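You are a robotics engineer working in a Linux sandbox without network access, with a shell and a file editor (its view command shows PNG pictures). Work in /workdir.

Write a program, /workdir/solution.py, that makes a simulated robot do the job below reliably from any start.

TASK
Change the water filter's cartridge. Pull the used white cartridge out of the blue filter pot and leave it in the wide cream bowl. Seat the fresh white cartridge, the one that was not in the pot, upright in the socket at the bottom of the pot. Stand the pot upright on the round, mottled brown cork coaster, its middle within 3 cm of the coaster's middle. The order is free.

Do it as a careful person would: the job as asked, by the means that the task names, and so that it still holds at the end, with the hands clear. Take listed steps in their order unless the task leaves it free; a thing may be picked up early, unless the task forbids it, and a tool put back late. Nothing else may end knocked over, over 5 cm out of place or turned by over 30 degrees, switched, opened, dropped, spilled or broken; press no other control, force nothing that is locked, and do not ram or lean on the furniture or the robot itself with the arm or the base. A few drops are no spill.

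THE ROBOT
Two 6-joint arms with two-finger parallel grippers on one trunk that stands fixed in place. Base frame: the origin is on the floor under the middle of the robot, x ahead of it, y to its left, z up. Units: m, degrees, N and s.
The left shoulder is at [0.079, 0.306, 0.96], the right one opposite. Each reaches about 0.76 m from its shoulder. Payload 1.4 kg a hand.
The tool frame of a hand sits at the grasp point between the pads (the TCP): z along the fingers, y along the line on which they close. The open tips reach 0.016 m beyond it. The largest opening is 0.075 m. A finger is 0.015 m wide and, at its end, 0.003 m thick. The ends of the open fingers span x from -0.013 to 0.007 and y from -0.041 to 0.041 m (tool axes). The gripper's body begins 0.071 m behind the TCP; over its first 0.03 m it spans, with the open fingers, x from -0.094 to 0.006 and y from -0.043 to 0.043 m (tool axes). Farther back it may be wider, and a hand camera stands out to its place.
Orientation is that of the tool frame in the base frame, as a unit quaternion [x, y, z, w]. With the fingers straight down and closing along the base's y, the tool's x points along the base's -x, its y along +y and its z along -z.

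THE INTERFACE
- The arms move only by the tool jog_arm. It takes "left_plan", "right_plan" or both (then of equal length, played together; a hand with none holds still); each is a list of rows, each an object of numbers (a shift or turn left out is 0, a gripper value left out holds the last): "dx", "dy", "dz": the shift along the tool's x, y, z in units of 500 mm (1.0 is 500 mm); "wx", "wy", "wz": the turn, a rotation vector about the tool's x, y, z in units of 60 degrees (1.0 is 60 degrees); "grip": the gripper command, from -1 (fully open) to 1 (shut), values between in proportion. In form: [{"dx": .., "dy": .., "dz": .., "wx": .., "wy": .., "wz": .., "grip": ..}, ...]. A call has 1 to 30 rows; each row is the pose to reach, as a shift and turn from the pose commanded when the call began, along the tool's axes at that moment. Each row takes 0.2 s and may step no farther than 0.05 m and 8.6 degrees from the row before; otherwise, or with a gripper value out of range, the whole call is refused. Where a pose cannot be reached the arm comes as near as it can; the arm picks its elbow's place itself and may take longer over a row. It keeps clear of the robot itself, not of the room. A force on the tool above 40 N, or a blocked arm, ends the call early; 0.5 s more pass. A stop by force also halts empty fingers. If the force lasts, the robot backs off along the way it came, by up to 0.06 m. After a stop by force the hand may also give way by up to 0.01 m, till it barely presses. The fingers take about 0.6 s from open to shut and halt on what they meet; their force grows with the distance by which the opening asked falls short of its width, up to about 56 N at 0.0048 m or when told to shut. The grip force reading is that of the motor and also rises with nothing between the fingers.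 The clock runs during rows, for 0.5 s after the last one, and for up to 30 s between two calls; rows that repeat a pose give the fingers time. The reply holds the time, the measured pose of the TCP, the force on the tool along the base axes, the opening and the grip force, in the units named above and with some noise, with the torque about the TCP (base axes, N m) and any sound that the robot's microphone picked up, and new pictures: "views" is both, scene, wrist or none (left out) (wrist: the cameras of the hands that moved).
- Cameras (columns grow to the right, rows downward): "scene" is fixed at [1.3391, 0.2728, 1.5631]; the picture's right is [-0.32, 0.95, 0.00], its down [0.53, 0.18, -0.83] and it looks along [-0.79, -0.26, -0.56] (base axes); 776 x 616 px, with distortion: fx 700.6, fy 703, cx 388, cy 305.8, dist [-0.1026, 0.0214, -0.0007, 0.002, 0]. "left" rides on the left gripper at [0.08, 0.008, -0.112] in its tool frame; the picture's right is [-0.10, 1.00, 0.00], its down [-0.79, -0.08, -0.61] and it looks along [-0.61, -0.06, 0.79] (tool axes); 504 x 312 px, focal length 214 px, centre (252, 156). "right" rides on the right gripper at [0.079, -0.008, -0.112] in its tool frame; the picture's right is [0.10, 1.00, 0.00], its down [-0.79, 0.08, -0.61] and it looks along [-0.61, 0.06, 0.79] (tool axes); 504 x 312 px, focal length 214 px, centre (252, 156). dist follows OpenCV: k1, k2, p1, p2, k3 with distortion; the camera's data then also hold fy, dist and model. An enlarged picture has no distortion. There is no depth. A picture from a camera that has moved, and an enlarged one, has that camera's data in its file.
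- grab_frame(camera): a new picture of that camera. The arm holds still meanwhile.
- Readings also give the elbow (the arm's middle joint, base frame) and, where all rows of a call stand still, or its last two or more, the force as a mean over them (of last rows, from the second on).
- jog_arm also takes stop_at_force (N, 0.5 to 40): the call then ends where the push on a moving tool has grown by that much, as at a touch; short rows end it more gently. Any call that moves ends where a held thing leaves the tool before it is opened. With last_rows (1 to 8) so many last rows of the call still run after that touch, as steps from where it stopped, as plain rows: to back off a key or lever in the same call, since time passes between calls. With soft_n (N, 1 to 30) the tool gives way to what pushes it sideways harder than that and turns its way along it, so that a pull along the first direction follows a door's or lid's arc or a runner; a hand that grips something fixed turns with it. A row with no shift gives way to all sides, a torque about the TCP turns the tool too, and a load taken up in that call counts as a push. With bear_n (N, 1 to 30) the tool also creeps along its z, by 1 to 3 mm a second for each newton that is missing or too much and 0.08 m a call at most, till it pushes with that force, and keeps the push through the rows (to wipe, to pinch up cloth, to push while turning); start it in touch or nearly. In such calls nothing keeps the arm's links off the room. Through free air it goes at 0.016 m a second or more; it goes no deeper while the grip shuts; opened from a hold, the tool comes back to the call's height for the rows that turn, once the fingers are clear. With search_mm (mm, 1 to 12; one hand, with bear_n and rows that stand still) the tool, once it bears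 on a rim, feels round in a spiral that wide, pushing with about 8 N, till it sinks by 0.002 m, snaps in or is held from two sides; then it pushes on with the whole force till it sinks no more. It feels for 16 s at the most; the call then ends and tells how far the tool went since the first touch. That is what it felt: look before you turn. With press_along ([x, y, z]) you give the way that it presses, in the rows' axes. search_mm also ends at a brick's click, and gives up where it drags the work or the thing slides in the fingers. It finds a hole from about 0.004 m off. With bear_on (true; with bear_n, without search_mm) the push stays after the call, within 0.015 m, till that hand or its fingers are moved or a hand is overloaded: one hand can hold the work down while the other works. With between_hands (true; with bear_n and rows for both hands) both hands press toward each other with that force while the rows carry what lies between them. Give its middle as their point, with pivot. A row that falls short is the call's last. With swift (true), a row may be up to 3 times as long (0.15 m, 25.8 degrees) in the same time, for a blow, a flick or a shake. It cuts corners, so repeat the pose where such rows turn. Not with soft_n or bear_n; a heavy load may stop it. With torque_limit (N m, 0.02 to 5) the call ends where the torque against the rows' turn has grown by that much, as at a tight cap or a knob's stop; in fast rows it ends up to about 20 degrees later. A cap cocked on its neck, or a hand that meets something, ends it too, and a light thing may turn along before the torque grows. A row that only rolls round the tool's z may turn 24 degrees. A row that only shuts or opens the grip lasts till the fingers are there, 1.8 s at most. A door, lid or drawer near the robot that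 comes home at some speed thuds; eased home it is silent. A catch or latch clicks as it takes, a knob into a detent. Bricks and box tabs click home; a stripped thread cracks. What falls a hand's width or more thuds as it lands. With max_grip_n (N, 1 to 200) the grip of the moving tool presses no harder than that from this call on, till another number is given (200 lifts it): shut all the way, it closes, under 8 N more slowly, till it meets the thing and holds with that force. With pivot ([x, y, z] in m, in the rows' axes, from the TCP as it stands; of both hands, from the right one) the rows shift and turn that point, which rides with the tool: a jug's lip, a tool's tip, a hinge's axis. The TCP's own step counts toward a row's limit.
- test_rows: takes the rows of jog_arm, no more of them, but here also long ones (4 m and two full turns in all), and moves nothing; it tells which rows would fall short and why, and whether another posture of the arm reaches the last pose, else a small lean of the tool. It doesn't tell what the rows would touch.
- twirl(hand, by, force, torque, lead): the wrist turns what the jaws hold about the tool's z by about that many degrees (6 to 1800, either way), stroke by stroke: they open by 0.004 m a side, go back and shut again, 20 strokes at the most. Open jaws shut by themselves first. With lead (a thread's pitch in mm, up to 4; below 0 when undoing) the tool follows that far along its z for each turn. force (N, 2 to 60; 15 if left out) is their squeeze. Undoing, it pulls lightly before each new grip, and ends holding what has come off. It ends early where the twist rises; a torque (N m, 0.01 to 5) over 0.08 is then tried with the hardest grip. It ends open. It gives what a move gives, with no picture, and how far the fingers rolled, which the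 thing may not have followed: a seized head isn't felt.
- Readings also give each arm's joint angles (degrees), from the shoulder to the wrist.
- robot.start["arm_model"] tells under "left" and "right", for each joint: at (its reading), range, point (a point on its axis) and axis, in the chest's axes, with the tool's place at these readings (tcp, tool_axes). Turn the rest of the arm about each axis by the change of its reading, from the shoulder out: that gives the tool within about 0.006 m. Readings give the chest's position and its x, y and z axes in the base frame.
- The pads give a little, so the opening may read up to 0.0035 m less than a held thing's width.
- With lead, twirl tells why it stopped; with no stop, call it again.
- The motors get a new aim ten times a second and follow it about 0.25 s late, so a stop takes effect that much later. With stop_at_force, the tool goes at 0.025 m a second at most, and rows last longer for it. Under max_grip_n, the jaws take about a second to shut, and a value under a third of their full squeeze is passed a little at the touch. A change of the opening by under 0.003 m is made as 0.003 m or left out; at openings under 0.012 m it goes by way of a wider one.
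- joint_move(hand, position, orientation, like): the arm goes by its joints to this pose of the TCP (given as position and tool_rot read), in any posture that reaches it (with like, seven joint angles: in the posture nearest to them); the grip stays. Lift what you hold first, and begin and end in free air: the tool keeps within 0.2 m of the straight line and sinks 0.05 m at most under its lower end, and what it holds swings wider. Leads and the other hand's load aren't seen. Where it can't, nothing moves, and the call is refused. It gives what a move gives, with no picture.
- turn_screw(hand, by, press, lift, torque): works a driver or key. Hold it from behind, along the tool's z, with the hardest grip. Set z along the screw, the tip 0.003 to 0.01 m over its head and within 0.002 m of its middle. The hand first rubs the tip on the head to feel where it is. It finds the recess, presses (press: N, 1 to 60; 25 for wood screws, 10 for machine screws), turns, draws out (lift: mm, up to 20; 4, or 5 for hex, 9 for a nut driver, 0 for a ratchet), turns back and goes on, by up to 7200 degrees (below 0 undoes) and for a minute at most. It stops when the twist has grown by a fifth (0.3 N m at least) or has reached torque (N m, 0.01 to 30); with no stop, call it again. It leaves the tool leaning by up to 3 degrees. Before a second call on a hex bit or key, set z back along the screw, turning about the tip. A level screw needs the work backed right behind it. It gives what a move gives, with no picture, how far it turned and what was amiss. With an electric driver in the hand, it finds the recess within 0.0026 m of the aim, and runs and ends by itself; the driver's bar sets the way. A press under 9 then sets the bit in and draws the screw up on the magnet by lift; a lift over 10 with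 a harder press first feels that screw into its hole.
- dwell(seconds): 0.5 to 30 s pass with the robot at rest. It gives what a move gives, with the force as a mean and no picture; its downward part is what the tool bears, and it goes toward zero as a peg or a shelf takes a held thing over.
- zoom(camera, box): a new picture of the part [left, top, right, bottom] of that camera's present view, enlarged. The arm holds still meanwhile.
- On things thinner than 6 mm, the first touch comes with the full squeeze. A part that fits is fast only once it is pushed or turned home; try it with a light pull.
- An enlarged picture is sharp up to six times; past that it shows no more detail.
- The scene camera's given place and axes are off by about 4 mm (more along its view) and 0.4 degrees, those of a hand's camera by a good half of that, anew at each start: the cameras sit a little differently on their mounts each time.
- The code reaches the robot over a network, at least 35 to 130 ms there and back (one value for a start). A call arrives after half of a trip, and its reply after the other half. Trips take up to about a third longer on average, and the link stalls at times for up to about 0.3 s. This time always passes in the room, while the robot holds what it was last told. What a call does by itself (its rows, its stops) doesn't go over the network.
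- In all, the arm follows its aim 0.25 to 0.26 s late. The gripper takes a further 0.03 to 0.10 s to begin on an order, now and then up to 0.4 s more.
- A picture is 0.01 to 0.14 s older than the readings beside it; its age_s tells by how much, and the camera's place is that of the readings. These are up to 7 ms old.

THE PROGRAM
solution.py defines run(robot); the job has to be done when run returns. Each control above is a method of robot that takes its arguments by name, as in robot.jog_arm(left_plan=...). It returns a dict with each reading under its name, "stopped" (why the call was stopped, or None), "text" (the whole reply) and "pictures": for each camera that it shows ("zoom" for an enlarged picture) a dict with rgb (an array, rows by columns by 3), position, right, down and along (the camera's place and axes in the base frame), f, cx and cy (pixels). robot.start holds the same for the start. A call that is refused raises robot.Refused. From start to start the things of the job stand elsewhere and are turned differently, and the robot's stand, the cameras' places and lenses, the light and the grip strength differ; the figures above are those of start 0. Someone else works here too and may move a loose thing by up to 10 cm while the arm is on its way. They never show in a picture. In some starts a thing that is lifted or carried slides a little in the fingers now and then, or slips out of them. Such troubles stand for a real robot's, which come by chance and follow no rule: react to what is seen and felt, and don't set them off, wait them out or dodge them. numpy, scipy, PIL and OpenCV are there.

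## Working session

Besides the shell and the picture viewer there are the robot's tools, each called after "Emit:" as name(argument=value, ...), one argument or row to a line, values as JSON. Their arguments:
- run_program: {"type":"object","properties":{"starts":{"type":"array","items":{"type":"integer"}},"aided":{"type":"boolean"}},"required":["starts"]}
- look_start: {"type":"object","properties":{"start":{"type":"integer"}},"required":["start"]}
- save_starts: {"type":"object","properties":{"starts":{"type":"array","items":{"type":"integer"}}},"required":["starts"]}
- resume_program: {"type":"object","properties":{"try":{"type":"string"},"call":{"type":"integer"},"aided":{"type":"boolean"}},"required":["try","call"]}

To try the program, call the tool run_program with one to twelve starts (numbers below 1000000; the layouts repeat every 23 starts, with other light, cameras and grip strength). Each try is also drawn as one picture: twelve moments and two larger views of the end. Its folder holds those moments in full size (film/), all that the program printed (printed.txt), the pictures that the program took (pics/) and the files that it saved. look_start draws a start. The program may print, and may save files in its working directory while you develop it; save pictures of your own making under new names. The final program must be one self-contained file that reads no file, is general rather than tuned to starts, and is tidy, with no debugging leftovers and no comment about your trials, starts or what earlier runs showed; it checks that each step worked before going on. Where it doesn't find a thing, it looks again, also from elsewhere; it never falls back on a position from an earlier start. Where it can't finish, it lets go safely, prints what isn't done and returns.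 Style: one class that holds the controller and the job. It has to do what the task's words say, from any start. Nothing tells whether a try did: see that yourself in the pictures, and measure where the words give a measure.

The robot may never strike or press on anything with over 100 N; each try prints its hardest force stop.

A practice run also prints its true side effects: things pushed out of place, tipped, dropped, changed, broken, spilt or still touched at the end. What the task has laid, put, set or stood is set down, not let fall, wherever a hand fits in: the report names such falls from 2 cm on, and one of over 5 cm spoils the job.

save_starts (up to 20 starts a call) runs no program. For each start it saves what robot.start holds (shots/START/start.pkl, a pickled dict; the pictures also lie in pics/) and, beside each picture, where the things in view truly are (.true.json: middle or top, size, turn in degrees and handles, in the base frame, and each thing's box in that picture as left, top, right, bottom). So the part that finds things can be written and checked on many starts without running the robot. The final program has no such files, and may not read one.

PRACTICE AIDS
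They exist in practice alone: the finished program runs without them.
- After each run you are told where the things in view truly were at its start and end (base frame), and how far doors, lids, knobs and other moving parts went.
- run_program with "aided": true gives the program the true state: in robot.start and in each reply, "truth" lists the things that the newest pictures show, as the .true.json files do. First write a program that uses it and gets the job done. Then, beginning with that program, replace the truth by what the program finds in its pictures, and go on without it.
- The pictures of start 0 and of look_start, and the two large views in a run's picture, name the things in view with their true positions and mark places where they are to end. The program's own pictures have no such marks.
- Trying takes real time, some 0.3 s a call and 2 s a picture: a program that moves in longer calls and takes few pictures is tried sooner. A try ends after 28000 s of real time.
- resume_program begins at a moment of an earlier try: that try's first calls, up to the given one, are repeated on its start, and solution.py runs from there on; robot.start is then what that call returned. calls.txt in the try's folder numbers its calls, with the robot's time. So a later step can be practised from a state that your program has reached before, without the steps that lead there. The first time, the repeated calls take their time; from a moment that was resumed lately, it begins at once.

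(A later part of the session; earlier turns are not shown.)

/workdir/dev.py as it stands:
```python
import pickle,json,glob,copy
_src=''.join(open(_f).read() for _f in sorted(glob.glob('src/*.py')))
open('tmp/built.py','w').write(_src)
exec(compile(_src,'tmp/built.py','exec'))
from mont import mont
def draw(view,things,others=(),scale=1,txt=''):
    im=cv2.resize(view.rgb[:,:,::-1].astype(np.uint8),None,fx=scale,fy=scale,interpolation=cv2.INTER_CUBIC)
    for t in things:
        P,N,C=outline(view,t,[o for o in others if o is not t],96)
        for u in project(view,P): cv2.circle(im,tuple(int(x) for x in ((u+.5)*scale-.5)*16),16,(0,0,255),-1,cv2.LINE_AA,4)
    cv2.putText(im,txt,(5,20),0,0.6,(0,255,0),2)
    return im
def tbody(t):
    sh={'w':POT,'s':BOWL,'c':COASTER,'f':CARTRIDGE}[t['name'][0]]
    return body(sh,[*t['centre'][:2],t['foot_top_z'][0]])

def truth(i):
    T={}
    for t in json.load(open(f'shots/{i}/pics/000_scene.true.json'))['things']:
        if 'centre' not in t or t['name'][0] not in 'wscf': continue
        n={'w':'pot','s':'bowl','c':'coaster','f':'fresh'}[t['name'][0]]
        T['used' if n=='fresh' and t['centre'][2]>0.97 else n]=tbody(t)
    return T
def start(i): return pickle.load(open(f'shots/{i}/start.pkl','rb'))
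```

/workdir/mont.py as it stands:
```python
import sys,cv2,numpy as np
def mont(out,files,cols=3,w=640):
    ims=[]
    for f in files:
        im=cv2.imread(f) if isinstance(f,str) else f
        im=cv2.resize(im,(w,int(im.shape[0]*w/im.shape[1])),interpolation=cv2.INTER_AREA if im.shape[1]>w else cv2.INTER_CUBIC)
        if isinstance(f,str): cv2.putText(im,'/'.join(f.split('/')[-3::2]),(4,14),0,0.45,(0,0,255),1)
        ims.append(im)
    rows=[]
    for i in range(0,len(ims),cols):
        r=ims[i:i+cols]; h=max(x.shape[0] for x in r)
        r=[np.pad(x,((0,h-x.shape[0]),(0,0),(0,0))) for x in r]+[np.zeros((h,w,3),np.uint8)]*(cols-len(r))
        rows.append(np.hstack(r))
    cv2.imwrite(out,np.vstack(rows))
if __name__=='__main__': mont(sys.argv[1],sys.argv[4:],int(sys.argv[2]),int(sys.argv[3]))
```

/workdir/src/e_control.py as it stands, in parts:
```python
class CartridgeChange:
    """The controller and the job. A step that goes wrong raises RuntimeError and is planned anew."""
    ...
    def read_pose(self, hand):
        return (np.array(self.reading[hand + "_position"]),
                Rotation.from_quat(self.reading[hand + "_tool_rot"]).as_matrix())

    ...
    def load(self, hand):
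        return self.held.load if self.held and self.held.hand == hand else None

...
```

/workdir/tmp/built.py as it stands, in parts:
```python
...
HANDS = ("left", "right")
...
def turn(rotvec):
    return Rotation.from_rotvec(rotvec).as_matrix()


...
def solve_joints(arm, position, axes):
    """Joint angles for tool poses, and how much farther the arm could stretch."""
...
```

Emit:
run_program(
  starts=[1,2,7],
  aided=true,
)

```text
start 1: the program ran to its end; ended at 112 s after 81 calls; force stops 0; side effects: none; picture: runs/011_start1/film.png
truly, at the start (base frame, m): filter cartridge middle [0.439, 0.0, 0.978], turned -90.0 degrees; stoneware fruit bowl middle [0.766, 0.255, 0.948], turned -91.0 degrees; filter cartridge middle [0.608, -0.036, 0.958], turned -106.0 degrees; cartridge seat in the filter pot top [0.439, 0.0, 0.933], turned -90.0 degrees; water filter pot middle [0.439, 0.0, 0.976], turned -90.0 degrees; cork coaster middle [0.366, 0.188, 0.917], turned 178.0 degrees
truly, at the end (base frame, m): filter cartridge middle [0.715, 0.264, 0.964], turned -63.0 degrees; stoneware fruit bowl middle [0.766, 0.255, 0.948], turned -91.0 degrees; filter cartridge middle [0.592, -0.047, 0.939], turned -148.0 degrees; cartridge seat in the filter pot top [0.367, 0.195, 0.939], turned -80.0 degrees; water filter pot middle [0.367, 0.195, 0.982], turned -80.0 degrees; cork coaster middle [0.366, 0.188, 0.917], turned 178.0 degrees; island top drawer middle [0.783, 0.036, 0.783], slid to 0.0 (shut 0.0, open 0.44)
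truly, parts that move: island top drawer slides from 0 (shut) to 440 (open) mm: 0 at the start, 0 to 0 on the way, 0 at the end
ntimeError('the fresh slipped out of the fingers')
Traceback (most recent call last):
  File "solution.py", line 1383, in run
    CartridgeChange(_Robot(robot)).run()
    ~~~~~~~~~~~~~~~~~~~~~~~~~~~~~~~~~~^^
  File "solution.py", line 1254, in run
    step()
    ~~~~^^
  File "solution.py", line 1346, in g
    r = f(self, *a, **k)
  File "solution.py", line 1208, in seat_fresh
    self.travel(hand, self.look_pose(hand, self.things["pot"], near), 0.025)
    ~~~~~~~~~~~^^^^^^^^^^^^^^^^^^^^^^^^^^^^^^^^^^^^^^^^^^^^^^^^^^^^^^^^^^^^^
  File "solution.py", line 1346, in g
    r = f(self, *a, **k)
  File "solution.py", line 711, in travel
    self.go(hand, routes[int(np.argmin(costs))], step)
    ~~~~~~~^^^^^^^^^^^^^^^^^^^^^^^^^^^^^^^^^^^^^^^^^^^
  File "solution.py", line 663, in go
    self.check_held()
    ~~~~~~~~~~~~~~~^^
  File "solution.py", line 724, in check_held
    raise RuntimeError(f"the {held.name} slipped out of the fingers")
RuntimeError: the fresh slipped out of the fingers

------------------------------------------------------------------------------------------------------------------------------------------------------------------------------------------------------------------------------------------------------------------------------------------------------------------------------------------------------------------------------------------------------------------------------------------------------------------------------------------------------------------------------------------------------------------------------------------------------------------------------------------------------------------------------------------------------------------------------------------------------------------------------------------------------------------------------------------------------------------------------------------------------------------------------------------------------------------------------------------------------------------------------------------------------------------------------------------------------------------------------------------------------------------------------------------------------------------------------------------------------------------------------------------------------------------------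------------------------------------------------------------------------------------------------------------------------------------------------------------------------------------------------------------------------------------

start 2: the program ran to its end; ended at 148 s after 105 calls; force stops 0; side effects: none; picture: runs/011_start2/film.png
truly, at the start (base frame, m): filter cartridge middle [0.427, -0.05, 0.978], turned -90.0 degrees; stoneware fruit bowl middle [0.727, 0.243, 0.948], turned -102.0 degrees; filter cartridge middle [0.545, -0.11, 0.958], turned -21.0 degrees; water filter pot middle [0.427, -0.05, 0.976], turned -90.0 degrees; cork coaster middle [0.405, 0.11, 0.917], turned 80.0 degrees
truly, at the end (base frame, m): filter cartridge middle [0.699, 0.248, 0.964], turned -61.0 degrees; stoneware fruit bowl middle [0.727, 0.243, 0.948], turned -102.0 degrees; filter cartridge middle [0.41, 0.11, 0.984], turned 7.0 degrees; cartridge seat in the filter pot top [0.409, 0.108, 0.939], turned -83.0 degrees; water filter pot middle [0.409, 0.108, 0.982], turned -83.0 degrees; cork coaster middle [0.405, 0.11, 0.917], turned 80.0 degrees
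truly, parts that move: island top drawer slides from 0 (shut) to 440 (open) mm: 0 at the start, 0 to 0 on the way, 0 at the end
t[42] bowl d=[ 0.0704 -1.8749  0.2237] lean=0.3 sup=0.98 n=95
  < locate True  cpu=0.0
  > locate coaster view
    fit[43] coaster d=[0. 0. 0.] lean=0.0 sup=0.00 n=0
    fit[44] coaster d=[-2.4144  0.2572  0.0225] lean=0.1 sup=0.27 n=96
    fit[45] coaster d=[-5.4898  8.8188  0.0171] lean=0.0 sup=0.19 n=96
  < locate False  cpu=0.7
   known pot <[0.4088 0.1094 0.92  ] [0. 0. 1.]>
   known used <[0.6932 0.25   0.9402] [-0.2129  0.0172  0.9769]>
   known bowl <[0.7238 0.2475 0.914 ] [0. 0. 1.]>
   known coaster <[0.4031 0.1113 0.914 ] [0. 0. 1.]>
   known fresh <[0.4097 0.1114 0.9392] [-0.0086 -0.0126  0.9999]>
   truth filter cartridge [0.41, 0.11, 0.984] [0.94, 1.028] {'tilt': 0}
   truth stoneware fruit bowl [0.727, 0.243, 0.948] [0.914, 0.981] {'tilt': 0}
   truth water filter pot [0.409, 0.108, 0.982] [0.92, 1.044] {'tilt': 0}
   truth cork coaster [0.405, 0.11, 0.917] [0.914, 0.92] {'tilt': 0}
   truth island top drawer [0.833, -0.014, 0.783] None {'axis': [0.0, -1.0, 0.0]}
Done.
------------------------------------------------------------------------------------------------------------------------------------------------------------------------------------------------------------------------------------------------------------------------------------------------------------------------------------------------------------------------------------------------------------------------------------------------------------------------------------------------------------------------------------------------------------------------------------------------------------------------------------------------------------------------------------------------------------------------------------------------------------------------------------------------------------------------------------------------------------------------------------------------------------------------------------------------------------------------------------------------------------------------------------------------------------------------------------------------------------------------------------------------------------------------------------------------------------------------------------------------------------------------------------------------------------------------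------------------------------------------------------------------------------------------------------------------------------------------------------------------------------------------------------------------------------------

start 7: the program ran to its end; ended at 136 s after 101 calls; force stops 0; side effects: cartridge is still touched; picture: runs/011_start7/film.png
truly, at the start (base frame, m): filter cartridge middle [0.431, -0.05, 0.978], turned -90.0 degrees; stoneware fruit bowl middle [0.773, 0.182, 0.948], turned 146.0 degrees; filter cartridge middle [0.658, -0.204, 0.958], turned 34.0 degrees; water filter pot middle [0.431, -0.05, 0.976], turned -90.0 degrees; cork coaster middle [0.448, 0.117, 0.917], turned 8.0 degrees
truly, at the end (base frame, m): filter cartridge middle [0.734, 0.185, 0.964], turned -52.0 degrees; stoneware fruit bowl middle [0.773, 0.182, 0.948], turned 146.0 degrees; filter cartridge middle [0.45, 0.12, 1.0], turned 72.0 degrees; cartridge seat in the filter pot top [0.445, 0.119, 0.939], turned -73.0 degrees; water filter pot middle [0.445, 0.119, 0.982], turned -73.0 degrees; cork coaster middle [0.448, 0.117, 0.917], turned 8.0 degrees
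truly, parts that move: island top drawer slides from 0 (shut) to 440 (open) mm: 0 at the start, 0 to 0 on the way, 0 at the end
[0.452, 0.125, 1.0479] F=[-0.1, -1.6, -0.9] w=0.0162 g=54.5 
    #98 jog_arm right n=2 t=132.3 p=[0.4516, 0.1246, 1.0481] F=[3.9, 3.0, -0.1] w=0.0162 g=55.4 
    #99 jog_arm right n=2 t=133.3 p=[0.4518, 0.1241, 1.0482] F=[2.6, 2.8, 0.6] w=0.0162 g=54.4 
    #100 jog_arm right n=3 t=134.5 p=[0.451, 0.124, 1.0475] F=[2.2, 2.4, 1.7] w=0.0162 g=55.3 
    #101 jog_arm right n=3 t=135.6 p=[0.4508, 0.1241, 1.0473] F=[-0.2, 1.8, 0.8] w=0.0162 g=55.1 
  < lower 0.0142  cpu=0.0
! seat_fresh: RuntimeError('the cartridge does not go into the socket')
Traceback (most recent call last):
  File "solution.py", line 1383, in run
    CartridgeChange(_Robot(robot)).run()
    ~~~~~~~~~~~~~~~~~~~~~~~~~~~~~~~~~~^^
  File "solution.py", line 1254, in run
    step()
    ~~~~^^
  File "solution.py", line 1346, in g
    r = f(self, *a, **k)
  File "solution.py", line 1223, in seat_fresh
    raise RuntimeError("the cartridge does not go into the socket")
RuntimeError: the cartridge does not go into the socket

------------------------------------------------------------------------------------------------------------------------------------------------------------------------------------------------------------------------------------------------------------------------------------------------------------------------------------------------------------------------------------------------------------------------------------------------------------------------------------------------------------------------------------------------------------------------------------------------------------------------------------------------------------------------------------------------------------------------------------------------------------------------------------------------------------------------------------------------------------------------------------------------------------------------------------------------------------------------------------------------------------------------------------------------------------------------------------------------------------------------------------------------------------------------------------------------------------------------------------------------------------------------------------------------------------------------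------------------------------------------------------------------------------------------------------------------------------------------------------------------------------------------------------------------------------------
```

```bash
cd /workdir && grep -n -A60 "^> seat_fresh" runs/011_start1/printed.txt | cut -c1-260 | sed -n 12,36p; echo; grep -A100 "^> seat_fresh" runs/011_start7/printed.txt | cut -c1-230 | sed -n 25,75p; cat runs/011_start1/calls.txt | tail -3
```

```text
219-      #71 jog_arm left n=10 t=99.8 p=[0.5882, -0.0191, 1.013] F=[-6.3, 3.5, -1.6] w=0.0419 g=0.0 
220-    > sight left fresh 0.0150
221-      fit[33] used d=[-2.8227  1.8238  1.9899] lean=0.2 sup=0.92 n=161
222-    < sight view drop=-2.4 twist=[ 2.8206 -2.5947  0.    ] thing=<[ 0.6113 -0.031   0.914 ] [0. 0. 1.]> cpu=0.1
223-    #73 jog_arm left n=3 t=101.1 p=[0.5999, -0.0254, 1.0031] F=[-7.0, 3.0, -3.1] w=0.0419 g=0.0 
224-    #74 jog_arm left n=6 t=102.9 p=[0.6132, -0.0326, 0.9966] F=[-7.6, 4.5, -2.2] w=0.0419 g=0.2 
225-    #75 jog_arm left n=2 t=103.8 p=[0.6117, -0.0316, 0.9941] F=[-5.6, 3.0, -1.6] w=0.0419 g=0.2 
226-    #76 jog_arm left n=3 t=105.2 p=[0.6114, -0.0316, 0.9928] F=[-6.1, 3.7, -1.1] w=0.0169 g=54.2 
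227-  < pick left load=<[0.0679 0.     0.0468] [-0.8194  0.     -0.5733]> knob=[ 0.749   0.     -0.2491] world=<[ 0.6109 -0.0313  0.9127] [-0.0007  0.0007  1.    ]> cpu=0.5
228-  > lift left
229-    #77 jog_arm left n=7 t=107.2 p=[0.5952, -0.0223, 0.9943] F=[6.2, -4.3, 1.2] w=0.0169 g=54.8 
230-    #78 jog_arm left n=6 t=108.9 p=[0.5914, -0.0191, 1.0097] F=[2.8, -0.8, -1.4] w=0.0169 g=54.4 
231-    #79 jog_arm left n=2 t=109.9 p=[0.5938, -0.0203, 1.0163] F=[-3.7, 1.7, -3.2] w=0.0168 g=53.3 
232-    > sight_load left
233-      fit[34] used d=[1.151  3.562  0.9827] lean=2.6 sup=0.86 n=139
234-    < sight_load True load=<[0.0676 0.0036 0.0455] [-0.8217 -0.0448 -0.5682]> knob=[ 0.2196 -0.0269 -1.0935] world=<[ 0.5945 -0.0169  0.9372] [-0.0195 -0.0356  0.9992]> cpu=0.1
235-       truth filter cartridge [0.589, -0.025, 0.981] [0.936, 1.026] {'tilt': 2}
236-  > travel left ([0.2844 0.2261 1.1216] z=[ 0.6676 -0.2469 -0.7024]) 0.0250
237-    #81 jog_arm left n=25 t=112.1 p=[0.5648, 0.0225, 1.0901] F=[1.2, 0.2, 0.0] w=0.0 g=39.5 stopped in row 5 (left hand): the held thing left the tool; the commanded pose is now the measured one
238-  ! travel: RuntimeError('the fresh slipped out of the fingers')
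239-! seat_fresh: RuntimeError('the fresh slipped out of the fingers')
240-Traceback (most recent call last):
241-  File "solution.py", line 1383, in run
242-    CartridgeChange(_Robot(robot)).run()
243-    ~~~~~~~~~~~~~~~~~~~~~~~~~~~~~~~~~~^^

    #80 jog_arm right n=3 t=109.6 p=[0.6633, -0.2055, 1.0216] F=[-4.7, -1.4, -3.0] w=0.0162 g=55.3 
    > sight_load right
      fit[32] used d=[-1.2391  1.2818 -0.1506] lean=3.9 sup=0.89 n=140
    < sight_load True load=<[0.0684 0.0015 0.0482] [-0.8181 -0.0681 -0.571 ]> knob=[ 1.3282 -4.122   1.3667] world=<[ 0.6629 -0.2046  0.9321] [ 0.0166 -0.0605  0.998 ]> cpu=0.1
       truth filter cartridge [0.657, -0.207, 0.977] [0.931, 1.023] {'tilt': 3}
  > travel right ([0.3858 0.0502 1.1236] z=[ 0.5153  0.4876 -0.7048]) 0.0250
    #82 jog_arm right n=20 t=114.4 p=[0.3847, 0.0465, 1.1291] F=[-2.8, -4.6, -5.4] w=0.0162 g=54.8 
  > sight right pot 0.0400
    fit[33] pot d=[ 3.349  10.6638  3.852 ] lean=2.2 sup=0.65 n=136
  < sight view drop=5.9 twist=[0.4773 1.6159 0.    ] thing=<[0.451  0.1166 0.92  ] [0. 0. 1.]> cpu=0.1
     truth filter cartridge [0.376, 0.036, 1.084] [1.035, 1.133] {'tilt': 10}
  > sight_load right
    fit[34] used d=[-1.7281 -2.5574  0.7191] lean=0.6 sup=0.86 n=134
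  < sight_load True load=<[0.0702 0.001  0.0456] [-0.823  -0.0607 -0.5648]> knob=[ 2.6736 -4.0143 -0.7226] world=<[0.3762 0.028  1.042 ] [0.1206 0.1695 0.9781]> cpu=0.1
  > travel right ([0.4445 0.1156 1.1484] z=[ 0.6235  0.6085 -0.4908]) 0.0200
    #85 jog_arm right n=16 t=118.5 p=[0.4438, 0.1149, 1.1511] F=[-5.1, -6.1, -4.8] w=0.0162 g=55.0 
  #86 jog_arm right n=9 t=120.8 p=[0.4493, 0.1234, 1.1018] F=[-0.3, 0.5, 1.1] w=0.0162 g=54.9 
  #87 jog_arm right n=2 t=121.8 p=[0.4488, 0.1228, 1.092] F=[-2.4, -1.8, -1.2] w=0.0162 g=55.1 
  #88 jog_arm right n=2 t=122.8 p=[0.4494, 0.1222, 1.0921] F=[-2.0, -0.8, -1.2] w=0.0162 g=55.0 
  > sight right pot 0.0150 view
    fit[35] pot d=[-1.5195 -3.1183  2.9205] lean=1.5 sup=0.76 n=129
  < sight view drop=8.7 twist=[0.5034 0.1629 0.    ] thing=<[0.4523 0.1165 0.92  ] [0. 0. 1.]> cpu=0.1
     truth filter cartridge [0.444, 0.12, 1.044] [0.999, 1.089] {'tilt': 2}
  > sight_load right view 0.0060 4.0000
    fit[36] used d=[-2.4625 -2.2739 -0.1663] lean=1.9 sup=0.67 n=123
  < sight_load True load=<[0.0721 0.0012 0.0429] [-0.8396 -0.0707 -0.5387]> knob=[ 3.2681 -4.5987 -1.2939] world=<[0.4497 0.1172 0.9996] [ 0.0143 -0.0036  0.9999]> cpu=0.1
  #90 jog_arm right n=6 t=124.7 p=[0.4514, 0.1225, 1.0571] F=[3.6, 4.9, 1.5] w=0.0162 g=54.8 
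  #91 jog_arm right n=3 t=125.9 p=[0.4515, 0.1213, 1.0636] F=[2.2, 3.1, -0.9] w=0.0162 g=54.4 
  #92 jog_arm right n=2 t=126.9 p=[0.4517, 0.1211, 1.0672] F=[3.1, 3.9, 0.8] w=0.0162 g=55.1 
  > sight right pot 0.0150 view
    fit[37] pot d=[0.9928 1.3366 0.65  ] lean=0.6 sup=0.59 n=163
  < sight view drop=9.4 twist=[1.0203 0.4465 0.    ] thing=<[0.4519 0.1182 0.92  ] [0. 0. 1.]> cpu=0.1
     truth filter cartridge [0.448, 0.119, 1.018] [0.973, 1.064] {'tilt': 3}
  > sight_load right view 0.0060 4.0000
    fit[38] used d=[-21.9607 -10.7314  12.0067] lean=6.2 sup=0.45 n=93
  < sight_load False load=<[0.0721 0.0012 0.0429] [-0.8396 -0.0707 -0.5387]> knob=[ 3.2681 -4.5987 -1.2939] world=<[0.4527 0.116  0.9741] [ 0.0052 -0.0027  1.    ]> cpu=0.0
  #94 jog_arm right n=3 t=128.2 p=[0.4513, 0.1227, 1.0626] F=[5.2, 4.2, 2.0] w=0.0162 g=55.1 
  #95 jog_arm right n=2 t=129.1 p=[0.4504, 0.1226, 1.0574] F=[-4.5, -3.9, -4.8] w=0.0162 g=54.8 
  > lower right ([0.4504 0.1235 1.0237] z=[ 0.6064  0.5849 -0.5387])
    #96 jog_arm right n=3 t=130.3 p=[0.4509, 0.1238, 1.0509] F=[3.4, 3.5, 0.8] w=0.0162 g=55.1 
    #97 jog_arm right n=2 t=131.4 p=[0.452, 0.125, 1.0479] F=[-0.1, -1.6, -0.9] w=0.0162 g=54.5 
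    #98 jog_arm right n=2 t=132.3 p=[0.4516, 0.1246, 1.0481] F=[3.9, 3.0, -0.1] w=0.0162 g=55.4 
    #99 jog_arm right n=2 t=133.3 p=[0.4518, 0.1241, 1.0482] F=[2.6, 2.8, 0.6] w=0.0162 g=54.4 
    #100 jog_arm right n=3 t=134.5 p=[0.451, 0.124, 1.0475] F=[2.2, 2.4, 1.7] w=0.0162 g=55.3 
    #101 jog_arm right n=3 t=135.6 p=[0.4508, 0.1241, 1.0473] F=[-0.2, 1.8, 0.8] w=0.0162 g=55.1 
  < lower 0.0142  cpu=0.0
! seat_fresh: RuntimeError('the cartridge does not go into the socket')
Traceback (most recent call last):
  File "solution.py", line 1383, in run
    CartridgeChange(_Robot(robot)).run()
    ~~~~~~~~~~~~~~~~~~~~~~~~~~~~~~~~~~^^
79 109.9 s jog_arm
80 109.9 s zoom
81 112.1 s jog_arm
```

```bash
cd /workdir && cat > t6.py <<'E'
from dev import *
import sys
np.set_printoptions(precision=1,suppress=True,linewidth=200)
st,calls=pickle.load(open(sys.argv[1]+'/calls.pkl','rb'))
c=CartridgeChange(Record(start=st))
cmd={h:c.read_pose(h) for h in HANDS}; last={h:solve_joints(c.arms[h],*cmd[h])[0] for h in HANDS}; lastm=dict(last)
for n,(name,k,r) in enumerate(calls,1):
    if name!='jog_arm': continue
    c.reading=r
    for h in HANDS:
        if h+'_plan' not in k: continue
        row=k[h+'_plan'][-1]; p,R=cmd[h]
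        cmd[h]=(p+R@np.array([row.get(a,0) for a in('dx','dy','dz')])*.5, R@turn(np.radians(60*np.array([row.get(a,0) for a in('wx','wy','wz')]))))
        q=solve_joints(c.arms[h],*cmd[h])[0]; m=solve_joints(c.arms[h],*c.read_pose(h))[0]
        print(n,h[0],'dcmd',np.degrees(q-last[h]),'lag',np.degrees(q-m).round(2).tolist(),'mm',1000*(cmd[h][0]-c.read_pose(h)[0]),'w%.3f'%r[h+'_width'],r['stopped'] or '')
        last[h]=q
E
python3 t6.py runs/011_start2 | cut -c1-190
```

```text
6 r dcmd [  0.    2.  -21.6  23.6   0.    0. ] lag [-0.07, 0.5, -0.3, 0.19, -0.06, -0.07] mm [-0.1 -0.6  4. ] w0.075 
7 l dcmd [-11.1  22.1   0.8 -21.5  -0.6 -35.9] lag [-0.1, 0.26, 0.4, -0.6, 0.22, -0.27] mm [0.8 0.3 0.1] w0.075 
8 r dcmd [ -8.8  45.1  18.7 -16.8   0.8  16.3] lag [-0.35, 0.37, 0.48, -0.52, 0.2, 0.32] mm [-0.2 -0.8 -0. ] w0.075 
10 l dcmd [0. 0. 0. 0. 0. 0.] lag [0.13, 0.14, 0.2, -0.25, -0.04, 0.0] mm [ 0.   0.5 -0. ] w0.036 
11 l dcmd [-60.9 -52.8 -47.3  -0.7  -0.1   0.6] lag [-0.06, -1.18, -1.78, 1.26, -0.58, 0.23] mm [-0.4 -2.2 -1.8] w0.036 
14 l dcmd [  0.6  19.6  35.2 -21.4  -3.1  -0.9] lag [0.36, 0.68, 0.11, -0.09, -0.57, -0.24] mm [-0.4  1.6  4.7] w0.036 
15 l dcmd [ 0.4  1.4  1.1 -1.   0.1 -0.5] lag [0.46, 0.73, 0.31, -0.27, -0.35, -0.18] mm [0.4 2.8 4.1] w0.036 
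17 l dcmd [ 0.3 -6.6 -1.5 -4.9  0.1  0.3] lag [0.25, -0.91, -1.04, -0.22, -0.19, 0.12] mm [ 5.2 -1.6  0.1] w0.036 
18 l dcmd [-0.2 -1.6 -1.4  0.1  0.1  0.3] lag [0.14, -0.22, 0.16, -0.54, -0.11, 0.36] mm [ 2.1 -0.  -1.6] w0.036 
19 l dcmd [-0.2 -1.7  0.5 -2.1  0.1  0.2] lag [0.05, -0.76, 0.46, -0.82, -0.09, 0.06] mm [ 2.  -1.1 -7.6] w0.036 
20 l dcmd [-0.1 -0.5  0.3 -0.3  0.  -0.3] lag [-0.03, -0.62, 0.3, -0.45, -0.09, -0.17] mm [ 0.7 -1.2 -6.1] w0.036 
21 l dcmd [0. 0. 0. 0. 0. 0.] lag [-0.08, -0.66, 0.31, -0.32, 0.51, -0.13] mm [ 1.1  0.1 -6.9] w0.009 
22 l dcmd [-0.  -0.7 -6.   5.3  0.  -0. ] lag [0.05, 0.17, -1.51, -0.33, 0.09, -0.06] mm [ 4.9 -2.6 12.2] w0.009 
23 l dcmd [ 0.1  0.8 -1.8 -0.  -0.4  0.1] lag [0.08, 1.1, -1.23, -2.53, -1.0, -0.71] mm [ 7.1 -8.3 23.6] w0.009 
24 l dcmd [ 0.   1.   0.4 -2.3 -1.1 -0.7] lag [0.13, 2.08, -0.83, -3.59, -1.59, -0.94] mm [ 6.6 -9.6 32.5] w0.009 
25 l dcmd [ 0.1  1.   0.4 -1.1 -0.6 -0.2] lag [0.13, 2.51, -0.55, -4.19, -1.46, -1.02] mm [ 6.8 -9.4 36.2] w0.009 
28 l dcmd [ 20.8  23.7  32.1  -8.6 -12.    5.2] lag [0.24, 1.34, -0.76, -3.26, -1.95, -1.27] mm [ 8.3 -6.9 23.7] w0.009 
29 l dcmd [-0.2 -0.8 -3.1  3.8  1.4  1.5] lag [0.06, 0.54, -2.33, -1.87, -1.29, -0.84] mm [10.2 -6.5 24.9] w0.009 
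31 l dcmd [-0.4 -1.5 -1.9  1.8  1.   0.6] lag [-0.2, 0.27, -1.86, -1.84, -0.86, -0.81] mm [ 9.1 -7.  19.5] w0.009 
32 l dcmd [-0.3 -0.3  0.5 -0.1  0.4 -0. ] lag [-0.14, 0.64, -1.17, -2.24, -1.06, -1.13] mm [ 8.  -7.1 18.2] w0.009 
33 l dcmd [ 0.1  0.4  1.4 -1.1 -0.2 -0.4] lag [0.01, 0.94, -0.43, -3.09, -1.39, -1.22] mm [ 8.2 -7.1 17.3] w0.009 
34 l dcmd [ 0.1  0.3  1.5 -1.6 -0.3 -0.1] lag [0.01, 1.17, -0.7, -2.85, -1.6, -1.17] mm [ 7.8 -7.5 20.3] w0.009 
35 l dcmd [ 0.   0.3  1.4 -1.3 -0.2  0.1] lag [0.09, 1.05, 0.04, -3.62, -1.73, -1.09] mm [ 8.3 -7.4 16.4] w0.009 
36 l dcmd [ 0.1 -0.1  0.7 -0.8 -0.1  0.1] lag [0.09, 0.64, 0.18, -3.44, -1.73, -0.99] mm [ 7.8 -7.2 12.3] w0.009 
37 l dcmd [ 0.  -0.4  0.1  0.2 -0.   0.1] lag [0.11, 0.18, 0.07, -2.78, -1.65, -0.82] mm [ 6.8 -6.4  8.3] w0.009 
38 l dcmd [0. 0. 0. 0. 0. 0.] lag [0.13, 0.16, 0.05, -0.61, -0.76, -0.35] mm [ 0.9 -1.8  2.6] w0.037 
39 l dcmd [ 3.   8.2 -1.7 10.5 -2.2  2.1] lag [0.28, 0.71, -0.58, 0.48, -0.39, 0.3] mm [-1.3  1.2  7.2] w0.037 
40 l dcmd [ 39.4   8.  -13.3  28.5  13.1  -7.5] lag [0.09, -0.09, -0.04, 0.08, 0.29, -0.13] mm [-0.5  1.1 -0.4] w0.037 
44 l dcmd [0. 0. 0. 0. 0. 0.] lag [0.2, -0.1, -0.02, 0.08, 0.08, 0.02] mm [-0.5  1.1 -0.5] w0.043 
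45 l dcmd [-55.4 -25.9 -10.  -10.1   1.7  -1. ] lag [-0.13, -0.49, -0.48, -0.12, -0.23, 0.2] mm [ 1.7 -2.5 -0.1] w0.043 
47 l dcmd [ -0.4  15.1  26.2 -21.7  -0.    0.2] lag [-0.17, 0.67, 0.73, -0.7, -0.18, 0.32] mm [-1.4 -0.9  0.9] w0.043 
49 l dcmd [-0.  -2.4  0.6 -2.9 -0.1  0.1] lag [-0.06, -0.58, 0.0, -0.23, -0.23, 0.32] mm [ 1.  -1.4 -3.2] w0.043 
50 l dcmd [ 0.1 -1.2 -0.7  0.5 -0.   0. ] lag [0.06, -0.65, -0.66, 0.2, -0.26, 0.05] mm [ 1.9 -1.4 -0.2] w0.043 
51 l dcmd [ 0.1 -2.5 -0.3 -2.3 -0.  -0.3] lag [-0.11, -0.28, -0.31, -0.7, -0.16, -0.16] mm [ 2.8 -3.   1.9] w0.043 
52 l dcmd [-0.2  0.4  0.4 -0.9  0.1 -0.2] lag [0.11, -0.04, -0.07, -0.39, -0.44, -0.22] mm [ 1.2 -1.3  1.2] w0.043 
53 l dcmd [0. 0. 0. 0. 0. 0.] lag [0.05, 0.04, -0.01, -0.11, -0.29, -0.09] mm [ 0.1 -0.6  0.6] w0.017 
54 l dcmd [ 0.  -0.7 -9.8  9.1 -0.   0. ] lag [0.16, -0.1, -0.75, -0.26, -0.43, 0.0] mm [ 2.8 -1.6  5. ] w0.017 
55 l dcmd [ 0.3  0.2 -5.7  4.1 -0.2 -0.2] lag [0.19, 0.06, -0.5, -0.54, -0.31, -0.23] mm [ 2.7 -1.1  5.1] w0.017 
56 l dcmd [  0.1  -5.1 -19.9  14.7   0.1  -0.2] lag [0.16, -0.06, -0.38, -0.43, -0.13, -0.26] mm [ 2.2 -0.5  3.1] w0.017 
59 l dcmd [ 23.8 -39.4 -22.4 -28.1   0.3  -1.3] lag [0.43, -0.28, -0.31, -1.49, -0.25, -0.32] mm [5.6 3.4 4. ] w0.017 
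60 l dcmd [ 0.4  1.1  6.8 -6.6 -0.1  0.2] lag [0.42, 0.79, 0.15, -1.72, -0.41, -0.1] mm [ 4.   3.1 12.6] w0.017 
61 l dcmd [ 0.   1.3  0.9 -0.4 -0.2  0.2] lag [0.31, 1.59, 0.04, -1.23, -0.34, 0.01] mm [ 1.8  2.3 20.4] w0.017 
62 l dcmd [-0.1  0.8 -0.1  0.5  0.1  0.1] lag [0.22, 1.47, -0.19, -0.78, -0.32, 0.14] mm [ 0.9  1.5 19.5] w0.017 
63 l dcmd [-0.1 -0.1  0.6 -0.3  0.   0.1] lag [0.17, 0.85, -0.73, -0.62, -0.27, 0.2] mm [ 2.5  1.1 16.4] w0.017 
64 l dcmd [-0.  -0.6 -0.3 -0.1  0.   0.1] lag [0.14, 0.25, -1.08, -0.53, -0.19, 0.16] mm [ 3.8  0.9 12.5] w0.017 
65 l dcmd [0. 0. 0. 0. 0. 0.] lag [0.16, 0.18, -1.23, -0.3, -0.21, 0.17] mm [ 3.6  1.1 12.1] w0.035 
66 l dcmd [ 0.1 10.6 12.  -1.4 -0.1  0.1] lag [0.22, 0.95, 0.28, -0.1, -0.35, 0.29] mm [-1.8  1.6  7.7] w0.035 
67 l dcmd [31.6 48.2 22.2 45.8 -1.5  2.6] lag [0.53, 0.06, -1.11, 0.93, -0.47, 0.41] mm [-2.5  0.3  4.8] w0.035 
71 r dcmd [0. 0. 0. 0. 0. 0.] lag [0.04, 0.27, 0.18, -0.36, -0.09, 0.36] mm [0.3 0.1 1. ] w0.042 
72 r dcmd [ 46.9 -48.4 -25.5 -22.7  -0.6   0.1] lag [0.2, -0.81, -0.71, 0.48, 0.33, -0.34] mm [ 0.3  2.9 -3.4] w0.042 
73 r dcmd [ 0.3 -0.6  0.1  0.4  0.6 -0.3] lag [0.25, -0.65, -0.39, 0.2, 0.33, -0.39] mm [ 0.   3.1 -3.6] w0.042 
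75 r dcmd [ -0.8  12.1  23.9 -19.1   2.    1.1] lag [-0.24, 0.51, 0.22, -0.21, 0.25, 0.36] mm [-0.2 -1.2  3.2] w0.042 
76 r dcmd [-0.4  1.1  0.5 -0.4 -0.2  0.7] lag [-0.3, 0.62, -0.07, 0.0, 0.1, 0.5] mm [ 0.3 -2.   5.7] w0.042 
78 r dcmd [-0.5 -3.  -2.1 -0.8  0.2 -0.1] lag [-0.28, -0.7, -0.64, -0.38, 0.17, 0.33] mm [ 4.5 -0.2 -0.3] w0.042 
79 r dcmd [ 0.  -1.3 -0.6 -0.4  0.1 -0.2] lag [-0.29, -0.89, -1.12, 0.16, 0.08, 0.18] mm [ 4.7 -0.6 -0.1] w0.042 
80 r dcmd [ 0.  -3.1 -2.1 -0.7 -0.1 -0.1] lag [-0.2, -0.99, -1.23, 0.05, 0.13, 0.05] mm [ 5.1  0.4 -0.2] w0.042 
81 r dcmd [0. 0. 0. 0. 0. 0.] lag [-0.18, -0.52, -0.29, -0.41, 0.11, 0.07] mm [ 3.  -0.2 -1.4] w0.017 
82 r dcmd [-0.   0.1 -4.8  5.   0.  -0. ] lag [-0.2, -0.16, -0.62, -0.5, 0.14, 0.01] mm [4.1 0.  4.3] w0.017 
84 r dcmd [ 28.7  12.2 -13.8  25.   -1.3  -0.8] lag [-0.02, -0.38, -0.71, -0.64, 0.04, -0.11] mm [2.9 3.1 3.6] w0.017 
87 r dcmd [ -0.4 -16.7 -19.8  -3.7   0.7   0.3] lag [-0.34, -0.68, -0.91, -0.75, 0.3, -0.03] mm [5.1 2.4 2.6] w0.017 
88 r dcmd [-0.3 -0.9 10.5 -6.4  0.4 -0.2] lag [-0.33, -0.63, -0.91, -0.49, 0.45, -0.15] mm [4.5 2.2 2.1] w0.017 
90 r dcmd [ 0.2  2.7 10.5 -7.7  0.2  0.3] lag [-0.2, 1.12, 0.17, -1.18, 0.64, 0.07] mm [ 0.8  1.  12.3] w0.017 
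91 r dcmd [ 0.1  1.8  1.2 -0.7  0.2  0.2] lag [-0.14, 1.05, 0.17, -1.15, 0.29, -0.04] mm [ 1.2  0.5 11.5] w0.017 
93 r dcmd [ 0.2  0.9  3.6 -3.3 -0.3  0.2] lag [-0.07, 0.99, 0.14, -1.28, -0.09, 0.19] mm [ 1.8  0.9 11.7] w0.017 
94 r dcmd [ 0.1  0.3  3.7 -3.5 -0.4  0.2] lag [0.08, 1.02, -0.05, -1.07, -0.32, 0.17] mm [ 1.3  1.4 12.7] w0.017 
95 r dcmd [ 0.1  0.2  1.2 -1.  -0.2 -0. ] lag [0.16, 0.97, -0.13, -1.13, -0.54, 0.09] mm [ 1.6  1.8 13. ] w0.017 
96 r dcmd [ 0.1  0.   1.  -1.1 -0.2 -0.1] lag [0.0, 0.93, 0.4, -1.68, -0.07, 0.1] mm [ 1.9  2.  10.4] w0.017 
97 r dcmd [-0.2 -0.   0.9 -0.9  0.5  0. ] lag [-0.09, 0.94, 0.07, -1.27, 0.31, 0.03] mm [ 1.5  1.9 11.7] w0.017 
98 r dcmd [-0.1  0.1  0.9 -0.8  0.4 -0.1] lag [-0.04, 0.69, 0.21, -1.16, 0.12, -0.1] mm [1.4 1.5 8.2] w0.017 
99 r dcmd [ 0.  -0.2  0.3 -0.  -0.2 -0.1] lag [-0.01, 0.25, -0.17, -0.35, -0.12, -0.05] mm [1.2 0.6 4.6] w0.017 
100 r dcmd [0. 0. 0. 0. 0. 0.] lag [-0.05, 0.26, -0.1, -0.42, -0.09, -0.08] mm [1.4 0.4 4.3] w0.035 
101 r dcmd [-0.   8.   4.5  3.6  0.  -0. ] lag [-0.08, 0.68, 0.38, 0.38, -0.1, -0.09] mm [-1.5 -3.2  1.9] w0.035 
102 r dcmd [-76.9  32.2   3.3  42.3   2.   -1.6] lag [-0.22, -0.14, -0.24, -0.03, 0.25, -0.18] mm [ 0.5 -0.8  0.9] w0.035 
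```

```bash
cd /workdir && R=runs/011_start7; python3 mont.py tmp/m.png 2 760 $R/fit_033.jpg $R/fit_034.jpg $R/fit_035.jpg $R/fit_036.jpg $R/fit_037.jpg $R/fit_038.jpg
```

```text
(no output)
```

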